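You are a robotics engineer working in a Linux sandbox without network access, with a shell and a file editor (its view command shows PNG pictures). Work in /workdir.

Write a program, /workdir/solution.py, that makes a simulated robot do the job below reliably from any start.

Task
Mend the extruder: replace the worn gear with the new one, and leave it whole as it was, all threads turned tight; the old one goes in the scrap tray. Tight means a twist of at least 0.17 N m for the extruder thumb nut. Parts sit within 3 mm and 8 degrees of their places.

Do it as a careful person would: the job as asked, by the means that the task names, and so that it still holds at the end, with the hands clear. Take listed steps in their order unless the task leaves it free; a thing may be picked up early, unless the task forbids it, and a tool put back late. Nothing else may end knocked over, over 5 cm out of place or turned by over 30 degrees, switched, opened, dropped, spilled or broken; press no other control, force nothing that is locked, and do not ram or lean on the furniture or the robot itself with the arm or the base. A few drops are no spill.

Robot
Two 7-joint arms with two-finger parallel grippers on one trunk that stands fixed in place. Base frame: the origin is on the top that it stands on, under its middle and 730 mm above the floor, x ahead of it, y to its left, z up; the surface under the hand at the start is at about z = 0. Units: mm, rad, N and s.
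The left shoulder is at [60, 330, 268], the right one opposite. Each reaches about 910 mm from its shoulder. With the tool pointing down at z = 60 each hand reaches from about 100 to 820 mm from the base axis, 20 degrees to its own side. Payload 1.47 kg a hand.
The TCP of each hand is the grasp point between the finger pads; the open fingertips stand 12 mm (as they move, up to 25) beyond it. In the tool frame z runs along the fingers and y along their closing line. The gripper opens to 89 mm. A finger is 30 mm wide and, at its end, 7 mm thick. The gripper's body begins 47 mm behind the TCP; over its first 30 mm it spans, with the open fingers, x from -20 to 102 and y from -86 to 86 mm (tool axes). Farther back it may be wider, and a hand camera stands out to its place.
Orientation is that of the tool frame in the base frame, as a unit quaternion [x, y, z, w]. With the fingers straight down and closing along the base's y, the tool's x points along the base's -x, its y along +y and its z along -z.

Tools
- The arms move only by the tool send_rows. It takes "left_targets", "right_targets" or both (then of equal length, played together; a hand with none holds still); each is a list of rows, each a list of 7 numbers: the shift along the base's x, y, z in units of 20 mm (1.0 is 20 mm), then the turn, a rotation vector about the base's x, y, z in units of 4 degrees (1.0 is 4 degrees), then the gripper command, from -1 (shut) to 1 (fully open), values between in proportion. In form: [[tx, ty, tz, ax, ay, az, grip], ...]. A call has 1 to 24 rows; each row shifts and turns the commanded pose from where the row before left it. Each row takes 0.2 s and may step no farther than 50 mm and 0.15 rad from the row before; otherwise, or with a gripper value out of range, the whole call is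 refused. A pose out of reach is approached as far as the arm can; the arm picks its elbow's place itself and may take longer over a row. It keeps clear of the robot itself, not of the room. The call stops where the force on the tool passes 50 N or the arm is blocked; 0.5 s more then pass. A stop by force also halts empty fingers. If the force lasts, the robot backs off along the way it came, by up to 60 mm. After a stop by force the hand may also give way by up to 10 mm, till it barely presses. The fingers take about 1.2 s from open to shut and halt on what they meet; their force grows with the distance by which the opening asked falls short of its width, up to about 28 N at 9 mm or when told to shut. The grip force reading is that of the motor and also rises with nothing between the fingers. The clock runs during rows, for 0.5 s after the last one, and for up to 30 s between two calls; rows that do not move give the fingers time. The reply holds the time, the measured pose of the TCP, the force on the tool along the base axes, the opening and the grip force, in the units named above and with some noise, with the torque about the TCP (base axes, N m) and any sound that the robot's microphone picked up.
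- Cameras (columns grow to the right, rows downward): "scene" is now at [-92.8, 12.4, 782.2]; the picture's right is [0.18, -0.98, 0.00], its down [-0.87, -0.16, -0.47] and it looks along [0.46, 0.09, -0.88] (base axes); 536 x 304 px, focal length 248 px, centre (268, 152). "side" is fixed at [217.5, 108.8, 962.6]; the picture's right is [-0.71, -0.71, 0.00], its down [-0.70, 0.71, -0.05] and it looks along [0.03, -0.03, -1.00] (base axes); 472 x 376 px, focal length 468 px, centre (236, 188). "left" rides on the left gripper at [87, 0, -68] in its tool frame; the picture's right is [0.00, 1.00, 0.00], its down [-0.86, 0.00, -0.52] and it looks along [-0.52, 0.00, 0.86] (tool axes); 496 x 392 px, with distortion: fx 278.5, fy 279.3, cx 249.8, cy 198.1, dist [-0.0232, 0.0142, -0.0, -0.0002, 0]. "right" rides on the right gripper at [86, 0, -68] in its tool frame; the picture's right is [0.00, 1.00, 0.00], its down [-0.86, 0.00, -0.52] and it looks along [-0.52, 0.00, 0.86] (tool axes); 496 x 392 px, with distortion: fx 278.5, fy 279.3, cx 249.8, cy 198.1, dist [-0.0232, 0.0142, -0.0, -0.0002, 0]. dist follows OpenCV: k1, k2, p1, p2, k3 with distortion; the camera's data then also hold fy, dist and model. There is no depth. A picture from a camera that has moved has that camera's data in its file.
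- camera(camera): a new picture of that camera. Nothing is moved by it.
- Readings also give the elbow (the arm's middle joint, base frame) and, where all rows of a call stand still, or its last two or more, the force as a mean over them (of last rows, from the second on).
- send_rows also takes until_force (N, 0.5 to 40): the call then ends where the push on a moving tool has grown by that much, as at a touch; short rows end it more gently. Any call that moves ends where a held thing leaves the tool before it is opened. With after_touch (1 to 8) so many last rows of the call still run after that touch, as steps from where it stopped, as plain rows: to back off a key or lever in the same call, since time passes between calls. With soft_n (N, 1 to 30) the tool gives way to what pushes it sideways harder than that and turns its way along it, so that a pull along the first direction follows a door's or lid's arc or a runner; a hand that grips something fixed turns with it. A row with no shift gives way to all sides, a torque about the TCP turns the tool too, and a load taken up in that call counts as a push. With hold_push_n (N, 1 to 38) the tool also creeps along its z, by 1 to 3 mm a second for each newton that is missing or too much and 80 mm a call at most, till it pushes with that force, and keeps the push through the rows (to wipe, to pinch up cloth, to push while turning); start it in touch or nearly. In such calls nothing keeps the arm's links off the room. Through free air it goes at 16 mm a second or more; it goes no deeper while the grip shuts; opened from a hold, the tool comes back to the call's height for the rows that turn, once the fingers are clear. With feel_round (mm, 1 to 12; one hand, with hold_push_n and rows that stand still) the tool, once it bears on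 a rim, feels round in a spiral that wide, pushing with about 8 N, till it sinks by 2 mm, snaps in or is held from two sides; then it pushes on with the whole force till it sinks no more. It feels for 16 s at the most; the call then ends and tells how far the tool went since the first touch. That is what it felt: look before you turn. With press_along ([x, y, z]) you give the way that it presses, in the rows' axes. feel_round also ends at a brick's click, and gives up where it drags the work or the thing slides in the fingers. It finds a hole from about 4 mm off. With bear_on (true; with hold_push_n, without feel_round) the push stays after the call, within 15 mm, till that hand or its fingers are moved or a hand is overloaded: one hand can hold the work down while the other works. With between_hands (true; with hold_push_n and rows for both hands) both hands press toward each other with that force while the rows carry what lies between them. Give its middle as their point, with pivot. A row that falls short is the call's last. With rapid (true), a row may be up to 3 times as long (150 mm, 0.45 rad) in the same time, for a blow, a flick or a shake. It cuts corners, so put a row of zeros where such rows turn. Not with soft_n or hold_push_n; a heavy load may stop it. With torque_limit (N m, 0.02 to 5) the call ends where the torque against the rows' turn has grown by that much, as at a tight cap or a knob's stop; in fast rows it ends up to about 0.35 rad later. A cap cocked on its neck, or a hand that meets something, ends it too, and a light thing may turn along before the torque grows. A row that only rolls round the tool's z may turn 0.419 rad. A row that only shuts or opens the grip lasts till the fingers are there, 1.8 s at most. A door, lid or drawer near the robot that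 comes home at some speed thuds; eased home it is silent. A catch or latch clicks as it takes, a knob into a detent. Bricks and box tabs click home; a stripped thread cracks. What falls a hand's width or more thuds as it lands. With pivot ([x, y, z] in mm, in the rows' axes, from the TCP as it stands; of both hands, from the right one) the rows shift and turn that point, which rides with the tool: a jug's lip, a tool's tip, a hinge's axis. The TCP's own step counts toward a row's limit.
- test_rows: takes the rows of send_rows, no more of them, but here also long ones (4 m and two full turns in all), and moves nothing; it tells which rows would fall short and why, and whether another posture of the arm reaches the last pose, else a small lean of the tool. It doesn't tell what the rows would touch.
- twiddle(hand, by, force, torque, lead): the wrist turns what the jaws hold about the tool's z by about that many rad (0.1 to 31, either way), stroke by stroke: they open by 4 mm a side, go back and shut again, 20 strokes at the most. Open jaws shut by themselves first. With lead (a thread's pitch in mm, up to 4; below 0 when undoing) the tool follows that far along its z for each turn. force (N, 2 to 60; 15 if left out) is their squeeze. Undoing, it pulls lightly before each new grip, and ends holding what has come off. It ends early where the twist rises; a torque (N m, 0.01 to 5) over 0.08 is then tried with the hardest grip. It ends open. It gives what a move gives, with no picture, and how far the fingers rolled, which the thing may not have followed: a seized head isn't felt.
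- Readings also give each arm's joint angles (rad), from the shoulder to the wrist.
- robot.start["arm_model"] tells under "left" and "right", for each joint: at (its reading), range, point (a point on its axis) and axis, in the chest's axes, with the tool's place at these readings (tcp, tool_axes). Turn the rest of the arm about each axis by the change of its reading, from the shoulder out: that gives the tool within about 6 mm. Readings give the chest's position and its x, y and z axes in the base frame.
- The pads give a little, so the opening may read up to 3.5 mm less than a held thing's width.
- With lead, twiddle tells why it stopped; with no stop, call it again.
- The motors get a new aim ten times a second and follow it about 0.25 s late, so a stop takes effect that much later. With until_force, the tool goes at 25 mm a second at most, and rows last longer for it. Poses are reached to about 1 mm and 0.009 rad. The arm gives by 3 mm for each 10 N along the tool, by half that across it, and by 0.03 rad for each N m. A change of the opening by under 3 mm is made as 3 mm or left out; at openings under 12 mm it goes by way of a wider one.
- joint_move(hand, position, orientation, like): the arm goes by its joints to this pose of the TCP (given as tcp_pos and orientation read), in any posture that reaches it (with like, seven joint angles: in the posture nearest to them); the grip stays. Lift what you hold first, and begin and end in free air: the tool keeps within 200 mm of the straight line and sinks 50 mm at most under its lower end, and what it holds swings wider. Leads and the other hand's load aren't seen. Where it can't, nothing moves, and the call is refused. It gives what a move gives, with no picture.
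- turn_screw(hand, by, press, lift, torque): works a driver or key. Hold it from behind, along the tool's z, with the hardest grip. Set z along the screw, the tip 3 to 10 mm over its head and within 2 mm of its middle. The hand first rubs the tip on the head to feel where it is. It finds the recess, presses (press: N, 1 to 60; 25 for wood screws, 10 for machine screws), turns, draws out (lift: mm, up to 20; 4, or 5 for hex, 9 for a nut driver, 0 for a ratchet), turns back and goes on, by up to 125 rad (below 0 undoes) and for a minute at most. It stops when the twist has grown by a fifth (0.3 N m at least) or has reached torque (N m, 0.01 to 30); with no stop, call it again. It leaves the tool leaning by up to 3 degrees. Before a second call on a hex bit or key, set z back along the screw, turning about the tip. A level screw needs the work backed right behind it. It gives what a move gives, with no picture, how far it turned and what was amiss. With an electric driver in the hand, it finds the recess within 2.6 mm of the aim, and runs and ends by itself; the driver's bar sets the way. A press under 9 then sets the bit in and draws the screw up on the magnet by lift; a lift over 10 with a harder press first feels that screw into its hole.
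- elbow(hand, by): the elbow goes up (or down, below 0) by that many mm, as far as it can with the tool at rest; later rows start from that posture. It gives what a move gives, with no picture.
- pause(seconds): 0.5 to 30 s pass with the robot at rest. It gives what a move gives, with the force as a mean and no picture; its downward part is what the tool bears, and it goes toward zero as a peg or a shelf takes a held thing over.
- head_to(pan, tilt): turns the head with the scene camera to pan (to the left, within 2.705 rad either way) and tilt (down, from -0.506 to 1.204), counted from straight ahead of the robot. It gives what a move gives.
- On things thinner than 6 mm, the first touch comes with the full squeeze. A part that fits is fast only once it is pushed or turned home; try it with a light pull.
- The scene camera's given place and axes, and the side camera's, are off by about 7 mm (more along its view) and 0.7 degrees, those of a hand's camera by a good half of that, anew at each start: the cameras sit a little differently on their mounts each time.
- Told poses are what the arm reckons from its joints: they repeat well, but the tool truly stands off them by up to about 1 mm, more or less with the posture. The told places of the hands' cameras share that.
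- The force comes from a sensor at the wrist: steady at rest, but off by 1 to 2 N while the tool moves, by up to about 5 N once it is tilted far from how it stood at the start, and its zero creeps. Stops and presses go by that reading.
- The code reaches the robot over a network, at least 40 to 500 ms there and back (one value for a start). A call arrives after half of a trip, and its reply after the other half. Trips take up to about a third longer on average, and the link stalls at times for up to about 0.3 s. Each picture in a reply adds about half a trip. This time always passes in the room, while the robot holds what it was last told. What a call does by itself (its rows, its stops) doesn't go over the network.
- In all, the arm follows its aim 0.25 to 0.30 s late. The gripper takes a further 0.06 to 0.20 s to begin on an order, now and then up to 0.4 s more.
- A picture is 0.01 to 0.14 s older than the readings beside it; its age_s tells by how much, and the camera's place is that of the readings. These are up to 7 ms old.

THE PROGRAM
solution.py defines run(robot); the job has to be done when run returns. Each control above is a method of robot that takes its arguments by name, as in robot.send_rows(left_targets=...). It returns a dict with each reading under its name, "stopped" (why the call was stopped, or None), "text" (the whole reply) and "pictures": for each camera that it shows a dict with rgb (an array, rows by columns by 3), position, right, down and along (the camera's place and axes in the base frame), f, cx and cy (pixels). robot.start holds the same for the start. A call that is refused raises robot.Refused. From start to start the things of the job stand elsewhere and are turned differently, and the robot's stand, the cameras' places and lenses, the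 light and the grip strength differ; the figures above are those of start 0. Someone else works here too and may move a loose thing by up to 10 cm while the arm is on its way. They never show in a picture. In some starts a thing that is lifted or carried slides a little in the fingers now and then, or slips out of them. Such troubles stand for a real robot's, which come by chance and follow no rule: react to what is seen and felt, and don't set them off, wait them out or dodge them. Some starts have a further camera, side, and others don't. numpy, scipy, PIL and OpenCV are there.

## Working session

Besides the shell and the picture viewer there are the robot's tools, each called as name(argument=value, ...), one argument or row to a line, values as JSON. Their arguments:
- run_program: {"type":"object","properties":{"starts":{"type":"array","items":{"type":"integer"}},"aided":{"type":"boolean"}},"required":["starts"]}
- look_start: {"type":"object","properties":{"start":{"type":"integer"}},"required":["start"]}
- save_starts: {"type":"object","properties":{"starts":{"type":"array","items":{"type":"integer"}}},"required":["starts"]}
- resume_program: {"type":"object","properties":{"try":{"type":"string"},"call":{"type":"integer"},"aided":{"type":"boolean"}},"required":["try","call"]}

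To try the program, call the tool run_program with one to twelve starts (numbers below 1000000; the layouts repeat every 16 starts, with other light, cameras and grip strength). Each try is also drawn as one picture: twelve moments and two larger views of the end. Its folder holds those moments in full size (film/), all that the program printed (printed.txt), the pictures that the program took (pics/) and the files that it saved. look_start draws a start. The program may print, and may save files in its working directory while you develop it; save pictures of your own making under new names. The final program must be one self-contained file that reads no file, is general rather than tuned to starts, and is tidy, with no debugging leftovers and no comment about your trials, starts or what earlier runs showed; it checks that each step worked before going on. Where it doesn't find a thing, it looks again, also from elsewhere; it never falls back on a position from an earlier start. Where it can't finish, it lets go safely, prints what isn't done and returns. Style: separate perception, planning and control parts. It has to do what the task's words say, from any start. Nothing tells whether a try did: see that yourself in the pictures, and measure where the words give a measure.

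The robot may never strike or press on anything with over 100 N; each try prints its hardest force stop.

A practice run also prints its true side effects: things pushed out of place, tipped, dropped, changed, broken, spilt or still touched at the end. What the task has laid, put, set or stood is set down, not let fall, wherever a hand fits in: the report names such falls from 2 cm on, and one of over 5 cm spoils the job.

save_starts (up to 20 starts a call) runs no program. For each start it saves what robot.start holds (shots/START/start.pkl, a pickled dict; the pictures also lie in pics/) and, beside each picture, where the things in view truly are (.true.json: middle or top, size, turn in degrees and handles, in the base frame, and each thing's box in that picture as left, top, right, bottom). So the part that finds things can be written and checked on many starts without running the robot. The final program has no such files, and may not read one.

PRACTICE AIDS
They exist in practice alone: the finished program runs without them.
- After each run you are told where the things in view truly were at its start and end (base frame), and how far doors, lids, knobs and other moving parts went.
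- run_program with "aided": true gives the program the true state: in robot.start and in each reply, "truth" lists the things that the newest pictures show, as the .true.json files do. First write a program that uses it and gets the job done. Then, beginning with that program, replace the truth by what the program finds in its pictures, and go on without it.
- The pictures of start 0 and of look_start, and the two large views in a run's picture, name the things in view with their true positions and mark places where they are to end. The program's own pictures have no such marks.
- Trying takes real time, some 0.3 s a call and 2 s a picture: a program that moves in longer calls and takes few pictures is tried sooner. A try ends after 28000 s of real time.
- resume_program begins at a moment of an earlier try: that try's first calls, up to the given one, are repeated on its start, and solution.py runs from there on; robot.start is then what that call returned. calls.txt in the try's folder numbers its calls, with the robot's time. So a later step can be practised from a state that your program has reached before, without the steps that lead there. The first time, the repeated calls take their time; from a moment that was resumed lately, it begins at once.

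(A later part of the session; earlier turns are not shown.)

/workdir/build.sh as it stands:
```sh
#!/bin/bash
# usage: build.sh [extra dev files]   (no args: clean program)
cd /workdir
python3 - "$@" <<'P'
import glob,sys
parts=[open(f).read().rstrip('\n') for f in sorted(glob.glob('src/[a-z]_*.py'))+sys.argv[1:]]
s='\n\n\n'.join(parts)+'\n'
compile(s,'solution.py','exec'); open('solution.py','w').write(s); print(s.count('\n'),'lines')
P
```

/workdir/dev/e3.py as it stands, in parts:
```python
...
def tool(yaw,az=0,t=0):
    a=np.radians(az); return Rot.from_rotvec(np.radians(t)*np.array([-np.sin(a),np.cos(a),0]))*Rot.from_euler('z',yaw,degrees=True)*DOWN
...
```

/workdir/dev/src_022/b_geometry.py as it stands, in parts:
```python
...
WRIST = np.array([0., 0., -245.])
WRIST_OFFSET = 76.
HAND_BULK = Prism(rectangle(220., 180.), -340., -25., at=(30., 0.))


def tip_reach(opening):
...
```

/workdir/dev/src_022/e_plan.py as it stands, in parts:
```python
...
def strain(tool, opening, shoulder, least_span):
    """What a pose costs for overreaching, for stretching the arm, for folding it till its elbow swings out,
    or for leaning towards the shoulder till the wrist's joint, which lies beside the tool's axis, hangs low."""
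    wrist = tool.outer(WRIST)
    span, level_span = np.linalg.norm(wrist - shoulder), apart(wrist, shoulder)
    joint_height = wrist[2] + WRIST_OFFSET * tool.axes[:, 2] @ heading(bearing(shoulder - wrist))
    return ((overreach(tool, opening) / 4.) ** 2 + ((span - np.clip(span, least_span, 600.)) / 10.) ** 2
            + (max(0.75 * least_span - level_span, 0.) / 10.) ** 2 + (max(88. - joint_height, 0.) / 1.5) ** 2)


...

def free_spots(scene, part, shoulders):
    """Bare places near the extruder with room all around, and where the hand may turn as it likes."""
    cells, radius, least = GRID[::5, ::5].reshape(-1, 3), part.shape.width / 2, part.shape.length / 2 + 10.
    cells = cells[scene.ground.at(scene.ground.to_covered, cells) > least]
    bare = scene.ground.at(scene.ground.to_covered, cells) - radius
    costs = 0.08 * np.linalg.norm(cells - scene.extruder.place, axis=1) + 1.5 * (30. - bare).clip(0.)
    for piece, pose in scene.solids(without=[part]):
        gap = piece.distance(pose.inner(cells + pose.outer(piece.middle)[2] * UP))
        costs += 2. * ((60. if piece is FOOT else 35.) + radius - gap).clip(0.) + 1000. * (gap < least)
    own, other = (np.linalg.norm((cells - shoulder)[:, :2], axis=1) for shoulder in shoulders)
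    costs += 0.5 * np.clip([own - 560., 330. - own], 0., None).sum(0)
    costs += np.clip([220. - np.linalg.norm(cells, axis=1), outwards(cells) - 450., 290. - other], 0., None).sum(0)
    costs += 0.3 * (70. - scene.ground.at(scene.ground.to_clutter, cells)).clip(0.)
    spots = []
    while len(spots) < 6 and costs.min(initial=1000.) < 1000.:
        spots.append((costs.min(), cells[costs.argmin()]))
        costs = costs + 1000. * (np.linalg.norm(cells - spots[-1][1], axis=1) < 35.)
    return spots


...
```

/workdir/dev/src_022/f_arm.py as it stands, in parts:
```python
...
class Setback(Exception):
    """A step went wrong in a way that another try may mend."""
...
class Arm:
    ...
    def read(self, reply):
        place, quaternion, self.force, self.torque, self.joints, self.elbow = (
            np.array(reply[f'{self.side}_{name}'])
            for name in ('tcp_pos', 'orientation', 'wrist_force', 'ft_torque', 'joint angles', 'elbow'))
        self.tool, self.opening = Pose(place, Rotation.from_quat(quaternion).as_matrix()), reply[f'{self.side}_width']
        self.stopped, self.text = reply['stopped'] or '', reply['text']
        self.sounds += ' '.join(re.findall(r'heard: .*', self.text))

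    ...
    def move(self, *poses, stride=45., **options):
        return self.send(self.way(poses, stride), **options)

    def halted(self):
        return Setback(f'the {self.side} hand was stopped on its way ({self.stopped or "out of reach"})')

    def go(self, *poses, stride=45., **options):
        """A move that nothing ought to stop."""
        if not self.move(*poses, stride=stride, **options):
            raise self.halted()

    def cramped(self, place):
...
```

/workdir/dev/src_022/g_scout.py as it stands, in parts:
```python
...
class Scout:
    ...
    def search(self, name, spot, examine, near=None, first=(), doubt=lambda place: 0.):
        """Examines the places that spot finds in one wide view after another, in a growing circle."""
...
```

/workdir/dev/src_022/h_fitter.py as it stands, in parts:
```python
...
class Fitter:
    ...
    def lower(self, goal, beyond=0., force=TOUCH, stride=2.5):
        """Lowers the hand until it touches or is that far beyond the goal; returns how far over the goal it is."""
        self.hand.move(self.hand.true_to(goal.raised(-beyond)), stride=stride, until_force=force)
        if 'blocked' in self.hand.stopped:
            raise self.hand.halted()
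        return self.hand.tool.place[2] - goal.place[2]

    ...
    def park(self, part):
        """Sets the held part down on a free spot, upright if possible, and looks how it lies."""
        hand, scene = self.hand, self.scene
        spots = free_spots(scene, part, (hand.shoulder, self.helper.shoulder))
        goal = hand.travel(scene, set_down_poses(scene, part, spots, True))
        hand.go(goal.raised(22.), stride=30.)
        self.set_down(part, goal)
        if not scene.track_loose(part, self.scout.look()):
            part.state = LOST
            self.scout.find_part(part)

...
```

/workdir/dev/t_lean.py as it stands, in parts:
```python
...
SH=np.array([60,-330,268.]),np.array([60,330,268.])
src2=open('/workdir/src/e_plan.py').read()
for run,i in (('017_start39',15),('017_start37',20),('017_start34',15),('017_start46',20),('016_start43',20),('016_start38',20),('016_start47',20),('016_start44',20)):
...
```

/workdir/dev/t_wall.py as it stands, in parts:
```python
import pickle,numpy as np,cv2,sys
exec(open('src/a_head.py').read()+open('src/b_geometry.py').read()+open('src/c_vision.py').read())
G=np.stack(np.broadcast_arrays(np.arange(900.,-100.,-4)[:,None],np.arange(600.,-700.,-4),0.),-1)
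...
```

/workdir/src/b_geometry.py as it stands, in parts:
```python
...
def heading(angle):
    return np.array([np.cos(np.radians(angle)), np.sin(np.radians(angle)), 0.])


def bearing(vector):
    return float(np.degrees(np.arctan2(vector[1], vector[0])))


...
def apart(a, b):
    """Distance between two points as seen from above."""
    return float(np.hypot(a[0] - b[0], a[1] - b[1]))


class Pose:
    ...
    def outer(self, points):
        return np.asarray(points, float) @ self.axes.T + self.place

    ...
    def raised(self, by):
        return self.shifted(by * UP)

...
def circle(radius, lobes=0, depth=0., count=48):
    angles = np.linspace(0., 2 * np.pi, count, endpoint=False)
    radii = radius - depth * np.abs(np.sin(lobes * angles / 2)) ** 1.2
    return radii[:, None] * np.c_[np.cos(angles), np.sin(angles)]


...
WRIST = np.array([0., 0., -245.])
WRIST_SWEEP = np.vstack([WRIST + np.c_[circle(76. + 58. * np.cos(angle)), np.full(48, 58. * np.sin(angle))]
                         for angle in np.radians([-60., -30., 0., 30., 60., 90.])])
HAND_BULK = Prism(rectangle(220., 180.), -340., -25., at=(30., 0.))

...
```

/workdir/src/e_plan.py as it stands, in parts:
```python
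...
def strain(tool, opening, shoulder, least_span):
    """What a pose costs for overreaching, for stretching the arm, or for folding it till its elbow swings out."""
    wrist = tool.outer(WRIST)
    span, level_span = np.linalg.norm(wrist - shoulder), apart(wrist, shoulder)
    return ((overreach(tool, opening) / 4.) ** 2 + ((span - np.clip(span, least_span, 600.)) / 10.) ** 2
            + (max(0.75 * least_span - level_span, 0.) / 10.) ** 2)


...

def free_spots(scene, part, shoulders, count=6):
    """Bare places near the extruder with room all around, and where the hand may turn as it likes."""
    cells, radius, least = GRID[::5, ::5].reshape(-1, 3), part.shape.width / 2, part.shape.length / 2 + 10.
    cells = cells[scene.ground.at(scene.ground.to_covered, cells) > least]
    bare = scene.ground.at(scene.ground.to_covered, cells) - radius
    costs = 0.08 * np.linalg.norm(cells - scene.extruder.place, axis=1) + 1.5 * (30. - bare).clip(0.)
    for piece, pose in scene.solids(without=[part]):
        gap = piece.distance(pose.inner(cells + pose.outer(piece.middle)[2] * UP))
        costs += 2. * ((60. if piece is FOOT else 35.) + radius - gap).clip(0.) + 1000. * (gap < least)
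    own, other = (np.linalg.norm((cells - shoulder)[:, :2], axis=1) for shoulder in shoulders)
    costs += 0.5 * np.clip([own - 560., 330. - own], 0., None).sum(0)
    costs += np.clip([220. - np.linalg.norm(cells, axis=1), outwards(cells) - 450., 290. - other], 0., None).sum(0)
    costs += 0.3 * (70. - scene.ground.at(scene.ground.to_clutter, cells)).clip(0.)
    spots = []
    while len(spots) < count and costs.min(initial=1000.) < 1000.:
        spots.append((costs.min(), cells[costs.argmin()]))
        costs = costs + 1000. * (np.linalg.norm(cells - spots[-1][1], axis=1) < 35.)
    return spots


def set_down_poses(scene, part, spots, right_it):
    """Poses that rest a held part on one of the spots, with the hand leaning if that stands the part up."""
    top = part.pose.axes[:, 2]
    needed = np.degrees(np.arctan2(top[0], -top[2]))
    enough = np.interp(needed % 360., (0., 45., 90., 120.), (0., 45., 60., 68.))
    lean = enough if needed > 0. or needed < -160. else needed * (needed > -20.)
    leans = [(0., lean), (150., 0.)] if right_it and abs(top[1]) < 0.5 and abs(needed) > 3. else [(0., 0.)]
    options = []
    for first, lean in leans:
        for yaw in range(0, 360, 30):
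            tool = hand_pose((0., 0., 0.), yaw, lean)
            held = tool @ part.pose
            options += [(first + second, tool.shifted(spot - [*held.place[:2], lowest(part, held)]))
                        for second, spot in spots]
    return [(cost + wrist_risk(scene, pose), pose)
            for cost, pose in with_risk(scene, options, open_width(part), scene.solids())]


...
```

```bash
cd /workdir && cat runs/024_start87/printed.txt runs/025_start87/printed.txt; grep -il leant runs/*/log.txt runs/*/printed.txt; grep -h -i "leant" runs/*/log.txt | cut -c1-330 | head -20
```

```text
time: 77.9 | right_tcp_pos: [400.9, 134.9, 151.4] | right_orientation: [0.586, 0.585, 0.396, -0.396] | right_wrist_force: [-0.6, -0.4, -1.0] | right_ft_torque: [0.11, -0.05, -0.08] | right_width: 16.4 | right_grip_force: 27.1 | right_joint angles: [-0.45, 1.126, 1.094, 2.248, -1.164, -0.265, -0.269] | right_elbow: [328.0, -407.3, 372.1] | right joints allow a turn about the tool's z of: [6.109, -3.316]
[  59.9 -330.2  267.9] [0.0, 0.0, 1.0]
[  59.9 -330.2  267.9] [0.43, 0.9, 0.0]
[ 298.  -445.3  394. ] [0.81, -0.39, 0.43]
[ 327.7 -407.7  372.4] [-0.14, 0.58, 0.8]
[ 380.4 -122.   175.3] [-0.07, 0.8, -0.59]
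[ 380.4 -122.   175.3] [-0.96, 0.1, 0.25]
[400.7  -4.7 207.3] [0.0, 0.93, -0.37]
time: 75.3 | right_tcp_pos: [401.6, 134.8, 53.2] | right_orientation: [0.584, 0.587, 0.399, -0.394] | right_wrist_force: [-1.2, -0.6, -1.6] | right_ft_torque: [0.15, -0.06, -0.14] | right_width: 16.4 | right_grip_force: 27.1 | right_joint angles: [-0.283, 1.265, 0.855, 2.147, -1.154, -0.424, -0.421] | right_elbow: [349.0, -373.3, 323.1] | right joints allow a turn about the tool's z of: [6.283, -3.665] | the right forearm leant on something, up to 38 N | stopped in row 1 (right hand): the force on the tool changed by as much as was asked; the commanded pose now lies on the row's line, as far along as the tool got
[  59.9 -330.2  267.9] [0.0, 0.0, 1.0]
[  59.9 -330.2  267.9] [0.28, 0.96, 0.0]
[ 328.2 -408.2  356.1] [0.92, -0.27, 0.3]
[ 349.2 -373.   323.4] [-0.04, 0.69, 0.72]
[ 369.8 -120.2   80.6] [-0.16, 0.71, -0.69]
[ 369.8 -120.2   80.6] [-0.92, 0.15, 0.37]
[400.6  -4.3 109.2] [0.0, 0.93, -0.37]
runs/010_start12/log.txt
runs/012_start21/log.txt
runs/016_start39/log.txt
runs/025_start87/printed.txt
 649  469.9 > r 2 [ 0.3 0.1 -4. ] r0 {'until': 4.0} = [ 491.2 -270.5 27.2] y-120 l0.3 q-25 F [ 0.1 -0.6 -0.2] T-0.01 w46.0 the right forearm leant on something, up to 34 N | hardest press of base, trunk or arm so far: 34 N
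 650  471.4 > r 1 [0. 0. 0.] r0  = [ 491.2 -268.9 27.4] y-120 l0.4 q-25 F [ 0.8 -0.4 2.2] T-0.01 w34.1 the right forearm leant on something, up to 34 N | hardest press of base, trunk or arm so far: 34 N
 262  366.5 > r 20 [ 251.7 -321.3 0. ] r14  = [ 477.2 -302.4 150.8] y-59 l14.2 q-131 F [-0.6 0.1 -0.7] T-0.02 w16.3 the right wrist leant on something, up to 59 N | stops so far: 1 | stopped in row 15: the arm was blocked; the commanded pose is now the measured one
 264  369.0 > r 12 [ 0.2 -0.7 -0.8] r-1  = [ 475.6 -298.9 150.7] y-59 l14.9 q-131 F [-0.5 0.1 -0.7] T-0.02 w16.3 the right wrist leant on something, up to 30 N | stops so far: 2 | stopped in row 7: the arm was blocked (hand on something outside); the commanded pose is now the measured one
 266  371.3 > r 12 [ 1.8 -4.2 -0.7] r-1  = [ 475. -294. 152.4] y-59 l15.9 q-132 F [-0.5 0. -0.7] T-0.02 w16.3 the right wrist leant on something, up to 45 N | hardest press of base, trunk or arm so far: 44 N | stops so far: 3 | stopped in row 7: the arm was blocked (hand on something outside); the commanded pose is now the measu
 268  373.8 > r 12 [ 2.4 -9.1 -2.4] r-1  = [ 476.2 -301.4 149.3] y-60 l14.5 q-131 F [-0.9 -0.1 -0.7] T-0.04 w16.3 the right wrist leant on something, up to 29 N | hardest press of base, trunk or arm so far: 44 N | stops so far: 4 | stopped in row 7: the arm was blocked; the commanded pose is now the measured one
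 271  377.0 > r 12 [ 1.2 -1.7 0. ] r-0  = [ 475.3 -298.8 150.6] y-59 l15.0 q-131 F [-0.5 0.5 -0.7] T-0.01 w16.3 the right wrist leant on something, up to 27 N | hardest press of base, trunk or arm so far: 44 N | stops so far: 5 | stopped in row 7: the arm was blocked (hand on something outside); the commanded pose is now the mea
 273  379.3 > r 12 [ 2.1 -4.3 -0.6] r-1  = [ 476.8 -300.8 150.7] y-59 l14.5 q-131 F [-0.6 0.3 -0.7] T-0.02 w16.3 the right wrist leant on something, up to 98 N | hardest press of base, trunk or arm so far: 44 N | stops so far: 6 | stopped in row 7: the arm was blocked; the commanded pose is now the measured one
 275  381.6 > r 12 [ 0.6 -2.3 -0.7] r-1  = [ 475.4 -300.3 150.2] y-59 l14.8 q-131 F [-0.3 0.3 -0.6] T-0.01 w16.3 the right wrist leant on something, up to 23 N | hardest press of base, trunk or arm so far: 44 N | stops so far: 7 | stopped in row 7: the arm was blocked; the commanded pose is now the measured one
 277  383.9 > r 12 [ 2. -2.8 -0.2] r-1  = [ 476.2 -299.6 149.2] y-60 l14.8 q-131 F [-0.5 0. -0.8] T-0.01 w16.3 the right wrist leant on something, up to 21 N | hardest press of base, trunk or arm so far: 44 N | stops so far: 8 | stopped in row 7: the arm was blocked; the commanded pose is now the measured one
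 280  387.0 > r 12 [ 1.2 -3.5 0. ] r-0  = [ 475.1 -298.6 152.2] y-59 l15.2 q-131 F [-0.5 -0.1 -0.7] T-0.02 w16.3 the right wrist leant on something, up to 25 N | hardest press of base, trunk or arm so far: 44 N | stops so far: 9 | stopped in row 7: the arm was blocked (hand on something outside); the commanded pose is now the me
 282  389.3 > r 12 [ 2.3 -4.5 -2.2] r-1  = [ 475.8 -299.5 149.9] y-60 l14.9 q-131 F [-0.6 0.1 -0.7] T-0.02 w16.3 the right wrist leant on something, up to 51 N | hardest press of base, trunk or arm so far: 44 N | stops so far: 10 | stopped in row 7: the arm was blocked; the commanded pose is now the measured one
 283  390.1 > r 1 [0. 0. 0.1] r0  = [ 475.5 -299.7 149.8] y-60 l14.9 q-131 F [-0.6 0.2 -0.8] T-0.02 w16.3 the right wrist leant on something, up to 6 N | hardest press of base, trunk or arm so far: 44 N | stops so far: 10
 285  392.4 > r 12 [ 1.6 -3.6 0. ] r-1  = [ 475.3 -299.6 150.7] y-59 l14.9 q-131 F [-0.3 0.1 -0.7] T-0.02 w16.3 the right wrist leant on something, up to 25 N | hardest press of base, trunk or arm so far: 44 N | stops so far: 11 | stopped in row 7: the arm was blocked; the commanded pose is now the measured one
 287  394.6 > r 12 [ 2.1 -3.5 -0.7] r-1  = [ 474. -294.8 151.8] y-59 l15.9 q-132 F [-0.2 -0.6 -1.1] T-0.02 w16.3 the right wrist leant on something, up to 59 N | hardest press of base, trunk or arm so far: 45 N | stops so far: 12 | stopped in row 7: the arm was blocked (hand on something outside); the commanded pose is now the m
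 289  396.9 > r 12 [ 3.4 -8.3 -1.8] r-1  = [ 476.5 -299.7 150.6] y-59 l14.7 q-131 F [-0.5 0. -0.6] T-0.01 w16.3 the right wrist leant on something, up to 24 N | hardest press of base, trunk or arm so far: 45 N | stops so far: 13 | stopped in row 7: the arm was blocked; the commanded pose is now the measured one
 291  399.2 > r 12 [ 0.9 -3.4 -0.6] r-1  = [ 475.1 -300. 149.9] y-60 l14.9 q-131 F [-0.3 0. -0.7] T-0.02 w16.3 the right wrist leant on something, up to 43 N | hardest press of base, trunk or arm so far: 45 N | stops so far: 14 | stopped in row 7: the arm was blocked; the commanded pose is now the measured one
  60   61.2 > r 14 [ 0.2 0.1 -34. ] r0 {'until': 3.0} = [422.3 116.8 39.1] y-120 l68.2 q-22 F [ 1.7 -0.5 -2.4] T0.26 w16.7 the right forearm leant on something, up to 55 N | hardest press of base, trunk or arm so far: 54 N | stops so far: 1 | stopped in row 9: the arm was blocked (forearm on something outside); the commanded pos
  61   62.2 > r 1 [0. 0. 0.] r0  = [422.3 116.8 39.1] y-120 l68.2 q-22 F [ 1.9 -0.4 -2.1] T0.27 w29.7 the right forearm leant on something, up to 12 N | hardest press of base, trunk or arm so far: 54 N | stops so far: 1
 519  622.1 > r 21 [259.9 249. -60. ] r240  = [ 334.5 -141.7 286.5] y-37 l0.7 q-69 F [0.3 0. 0.1] T-0.02 w88.8 the right forearm leant on something, up to 55 N | hardest press of base, trunk or arm so far: 54 N | stops so far: 2 | stopped in row 19: the arm was blocked (forearm on something outside); the commanded pose is now th
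```

```bash
cd /workdir && python3 - <<'P'
import re
def sub(f,a,b):
    s=open(f).read(); assert s.count(a)==1,(f,a,s.count(a)); open(f,'w').write(s.replace(a,b))
sub('src/b_geometry.py','''WRIST_SWEEP = np.vstack([WRIST + np.c_[circle(76. + 58. * np.cos(angle)), np.full(48, 58. * np.sin(angle))]
                         for angle in np.radians([-60., -30., 0., 30., 60., 90.])])
''','''WRIST_OFFSET = 76.
WRIST_SWEEP = np.vstack([WRIST + np.c_[circle(WRIST_OFFSET + 58. * np.cos(angle)), np.full(48, 58. * np.sin(angle))]
                         for angle in np.radians([-60., -30., 0., 30., 60., 90.])])
''')
sub('src/e_plan.py','''    """What a pose costs for overreaching, for stretching the arm, or for folding it till its elbow swings out."""
    wrist = tool.outer(WRIST)
    span, level_span = np.linalg.norm(wrist - shoulder), apart(wrist, shoulder)
''','''    """What a pose costs for overreaching, for stretching the arm, for folding it till its elbow swings out,
    or for leaning towards the shoulder till the wrist's joint, which lies beside the tool's axis, hangs low."""
    wrist = tool.outer(WRIST)
    span, level_span = np.linalg.norm(wrist - shoulder), apart(wrist, shoulder)
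    joint_height = wrist[2] + WRIST_OFFSET * tool.axes[:, 2] @ heading(bearing(shoulder - wrist))
''')
sub('src/e_plan.py','''            + (max(0.75 * least_span - level_span, 0.) / 10.) ** 2)
''','''            + (max(0.75 * least_span - level_span, 0.) / 10.) ** 2 + (max(88. - joint_height, 0.) / 1.5) ** 2)
''')
sub('src/e_plan.py','def free_spots(scene, part, shoulders, count=6):','def free_spots(scene, part, shoulders):')
sub('src/e_plan.py','while len(spots) < count and','while len(spots) < 16 and')
sub('src/e_plan.py','''    """Poses that rest a held part on one of the spots, with the hand leaning if that stands the part up."""''',
'''    """Poses that rest a held part on one of the spots, with the hand leaning if that stands the part up.

    The hand leans no more than it must for the part to tip the rest of the way when it is let go.
    """''')
sub('src/f_arm.py','''    def go(self, *poses, stride=45., **options):
        """A move that nothing ought to stop."""
        if not self.move(*poses, stride=stride, **options):
            raise self.halted()
''','''    def check_links(self):
        """Makes sure that the arm leant on nothing in the last move; if it did, the place is noted."""
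        if re.search(f'{self.side} [a-z ]+ leant on', self.text):
            self.bumps.append(self.tool)
            raise Setback(f'the {self.side} arm leant on something')

    def go(self, *poses, stride=45., **options):
        """A move that nothing ought to stop."""
        through = self.move(*poses, stride=stride, **options)
        self.check_links()
        if not through:
            raise self.halted()
''')
sub('src/h_fitter.py','''until_force=force)
        if 'blocked' in self.hand.stopped:''','''until_force=force)
        self.hand.check_links()
        if 'blocked' in self.hand.stopped:''')
sub('src/h_fitter.py','hand.go(goal.raised(22.), stride=30.)','hand.go(goal.raised(22.), stride=30. if goal.tilt > 150. else 8.)')
P
python3 dev/t_lean.py 2>&1 | awk 'NR%5==1||NR%5==2'; awk 'length>120{print FILENAME": "FNR}' src/*.py; sed -n 1,60p dev/mock.py | cut -c1-220
```

```text
017_start39 ext [278. 127.] tray [ 384. -106.] 2.0s
     23 ( 23) [420.  84.  30.] yaw -150 lean 60 wrist [236. -22. 153.] zmin 29 room [84. 65.]
017_start37 ext [278. 127.] tray [ 397. -116.] 1.6s
     16 ( 11) [394.  60.  30.] yaw -120 lean 60 wrist [ 288. -124.  153.] zmin 29 room [28. 28.]
017_start34 ext [278. 127.] tray [ 307. -119.] 1.8s
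     18 ( 18) [400.  18.  30.] yaw  -90 lean 60 wrist [ 400. -194.  153.] zmin 29 room [37. 19.]
017_start46 ext [188. 143.] tray [ 344. -110.] 2.3s
     20 ( 20) [380.  84.  30.] yaw -150 lean 60 wrist [196. -22. 153.] zmin 29 room [44. 44.]
016_start43 ext [171.  90.] tray [264. -73.] 2.0s
     15 ( 14) [330.  58.  30.] yaw  -90 lean 60 wrist [ 330. -154.  153.] zmin 29 room [32. 23.]
016_start38 ext [151.  50.] tray [312. -85.] 1.8s
     18 ( 18) [364.  40.  30.] yaw -240 lean 60 wrist [258. 224. 153.] zmin 29 room [54. 54.]
016_start47 ext [157.  77.] tray [ 339. -144.] 1.7s
     21 ( 21) [410.  18.  30.] yaw  -90 lean 60 wrist [ 410. -194.  153.] zmin 29 room [22. 22.]
016_start44 ext [278. 127.] tray [ 424. -125.] 2.1s
     22 ( 12) [390.  34.  30.] yaw -150 lean 60 wrist [206. -72. 153.] zmin 29 room [57. 57.]
import sys,os,pickle,builtins
os.makedirs('/tmp/mock',exist_ok=True); os.chdir('/tmp/mock')
exec(compile(open('/workdir/solution.py').read(),'solution.py','exec'))
OPT=dict(a.split('=') for a in sys.argv[1:]); ST=pickle.load(open('/workdir/shots/0/start.pkl','rb'))
COL=dict(green=(40,150,60),orange=(230,110,25),white=(235,235,235),brass=(190,150,50),dark=(45,42,40),red=(150,22,18),blue=(25,70,150))
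class Refused(Exception): pass
class Mock:
    Refused=Refused
    def __init__(s):
        s.sc=Scene(); c=s.sc; c.extruder=upright(eval(OPT.get('ext','(279,127,0)')),float(OPT.get('psi',-90))); c.tray=upright((402,-144,20),-90)
        c.new.state,c.new.pose=LOOSE,upright((335,-52,19))
        if 'lying' in OPT: c.new.pose=Pose((335,-2.5,9),turn(UP,90)@turn((0,1,0),90))
        s.t={h:Pose(ST[h+'_tcp_pos'],Rotation.from_quat(ST[h+'_orientation']).as_matrix()) for h in('left','right')}
        s.w=dict(left=89.,right=89.); s.q={h:ST[h+'_joint angles'][-1] for h in s.t}; s.held=None; s.time=0; s.F=np.zeros(3); s.T=0; s.stuck=float(OPT.get('pull',9)); s.fast=True; s.lifts=0
        p=ST['pictures']['right']; s.mount=s.t['right'].inverse()@Pose(p['position'],np.array([p[k] for k in('right','down','along')]).T)
        s.start=dict(ST); s.start['pictures']=dict(scene=s.camera('scene')['pictures']['scene'],right=p)
    def camera(s,camera):
        p=dict(ST['pictures'][camera]); c=s.sc; tool=s.t['right']
        if camera=='right':
            m=tool@s.mount; p.update(position=m.place,right=m.axes[:,0],down=m.axes[:,1],along=m.axes[:,2])
        v=View(p); H,W=p['rgb'].shape[:2]; im=np.full((H*2,W*2,3),150,np.uint8); faces=[]
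        def add(pc,pose,col,layer):
            o=pc.outline; n=len(o); lo,hi=pose.outer(np.c_[o,np.full(n,pc.bottom)]),pose.outer(np.c_[o,np.full(n,pc.top)])
            if v.camera.inner(np.r_[lo,hi])[:,2].min()>8: faces.append((layer,-np.linalg.norm(pose.outer(pc.middle)-v.camera.place),lo,hi,col))
        add(Prism(rectangle(170,220),0,9),upright((318,-123,0)),(205,175,135),0); add(TRAY.body,c.tray,COL['red'],1); add(FOOT,c.extruder,(15,45,100),2); add(BASE,c.extruder,COL['blue'],3)
        for i,pc in enumerate(EXTRUDER[1:]): add(pc,c.extruder,COL.get(pc.colour,(170,170,175) if i>5 else (25,25,25)),5 if i==0 else 4 if i<3 else 6)
        for q in c.parts:
            pose=c.pose_of(q,tool); L=7 if q in(c.new,c.worn) else 8 if q is c.cover else 9; L+=5*(q.state==HELD)
            for pc in q.shape.pieces:
                if isinstance(pc,Prism): add(pc,pose,COL[pc.colour],L)
                elif (pose.inner(v.camera.place)[2]-pc.z)*pc.side>0: add(pc.ring,pose,(10,10,10),L+.5)
        if camera=='right':
            for pc in finger_pieces(round(s.w['right'])): add(pc,tool,(50,50,52),20)
        for _,_,lo,hi,col in sorted(faces,key=lambda f:f[:2]):
            a,b=[np.int32((v.project(x)*2+.5).clip(-9e3,9e3)*16) for x in(lo,hi)]
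            for poly in [a,b]+[np.array([a[i-1],a[i],b[i],b[i-1]]) for i in range(len(a))]: cv2.fillPoly(im,[poly],col,cv2.LINE_8,4)
        p['rgb']=cv2.resize(im,(W,H),interpolation=cv2.INTER_AREA); return dict(pictures={camera:p},text='')
    def test_rows(s,**k): return dict(text='every row is in reach')
    def floor(s,p): return 13 if abs(s.sc.tray.inner(p)[:2]).max()<40 else 9 if abs(p[0]-318)<85 and abs(p[1]+123)<110 else 0
    def release(s,drop=False):
        q,c=s.held,s.sc; s.held=None
        if q.state!=HELD: return
        p=s.t['right']@q.pose; q.state=LOOSE
        if not drop and apart(p.place,c.extruder.outer(q.seat.place))<3: q.state,q.rise=SEATED,q.rest; return
        if drop: p=Pose(p.place+[25,-70,0],turn(UP,33)@turn((0,1,0),float(OPT.get('fall',0))))
        p=upright(p.place,p.yaw) if p.tilt<40 else p if p.tilt>170 else Pose(p.place,turn(UP,bearing(p.axes[:,2]))@turn((0,1,0),90))
        q.pose=p.raised(s.floor(p.place)-lowest(q,p))
    def send_rows(s,left_targets=None,right_targets=None,**k):
        h='left' if left_targets else 'right'; stop=None; text=''; c=s.sc; assert len(left_targets or right_targets)<=24
        for r in left_targets or right_targets:
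            r=np.array(r); d,a=r[:3]*20,r[3:6]*4; old=s.t[h]; s.time+=.2; ask=(r[6]+1)*44.5
            assert np.linalg.norm(d)<=50 and (np.linalg.norm(a)<=8.59 or np.linalg.norm(a)<=24 and np.linalg.norm(d)<.2 and np.linalg.norm(np.cross(a,old.axes[:,2]))<.02),r
            t=s.t[h]=Pose(old.place+d,Rotation.from_rotvec(a,degrees=True).as_matrix()@old.axes); sh=[60,330 if h=='left' else -330,0]
            s.q[h]+=np.radians(a[2]-wrap(bearing(t.place-sh)-bearing(old.place-sh)))*(1 if h=='left' else -1); assert abs(s.q[h])<3.06
            if h=='left':
                s.w[h]=ask
                if 'until_force' in k and t.outer(hand_points(0))[:,2].min()<12: stop='touch'; break
                continue
            if ask>5 and s.held: s.release()
            if ask<5 and s.w[h]>5 and not s.held:
```

```bash
cd /workdir && ./build.sh dev/wrap.py && time python3 dev/mock.py lying=1 pull=20 2>&1 | tail -15
```

```text
1982 lines
479 The thumb nut 1 is tight at 0.24 N m.
569 The thumb nut 2 is tight at 0.24 N m.
597 The extruder is mended.
cpu 24 calls 471 pics 74
[('spinner', 'seated', 0), ('thumb nut 1', 'seated', np.float64(-0.01)), ('thumb nut 2', 'seated', np.float64(-0.01)), ('cover', 'seated', 0.0), ('worn gear', 'loose', 0.0), ('new gear', 'seated', 0.0)] 597.5999999999993
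real	0m40.840s
user	0m23.960s
sys	0m0.451s
```

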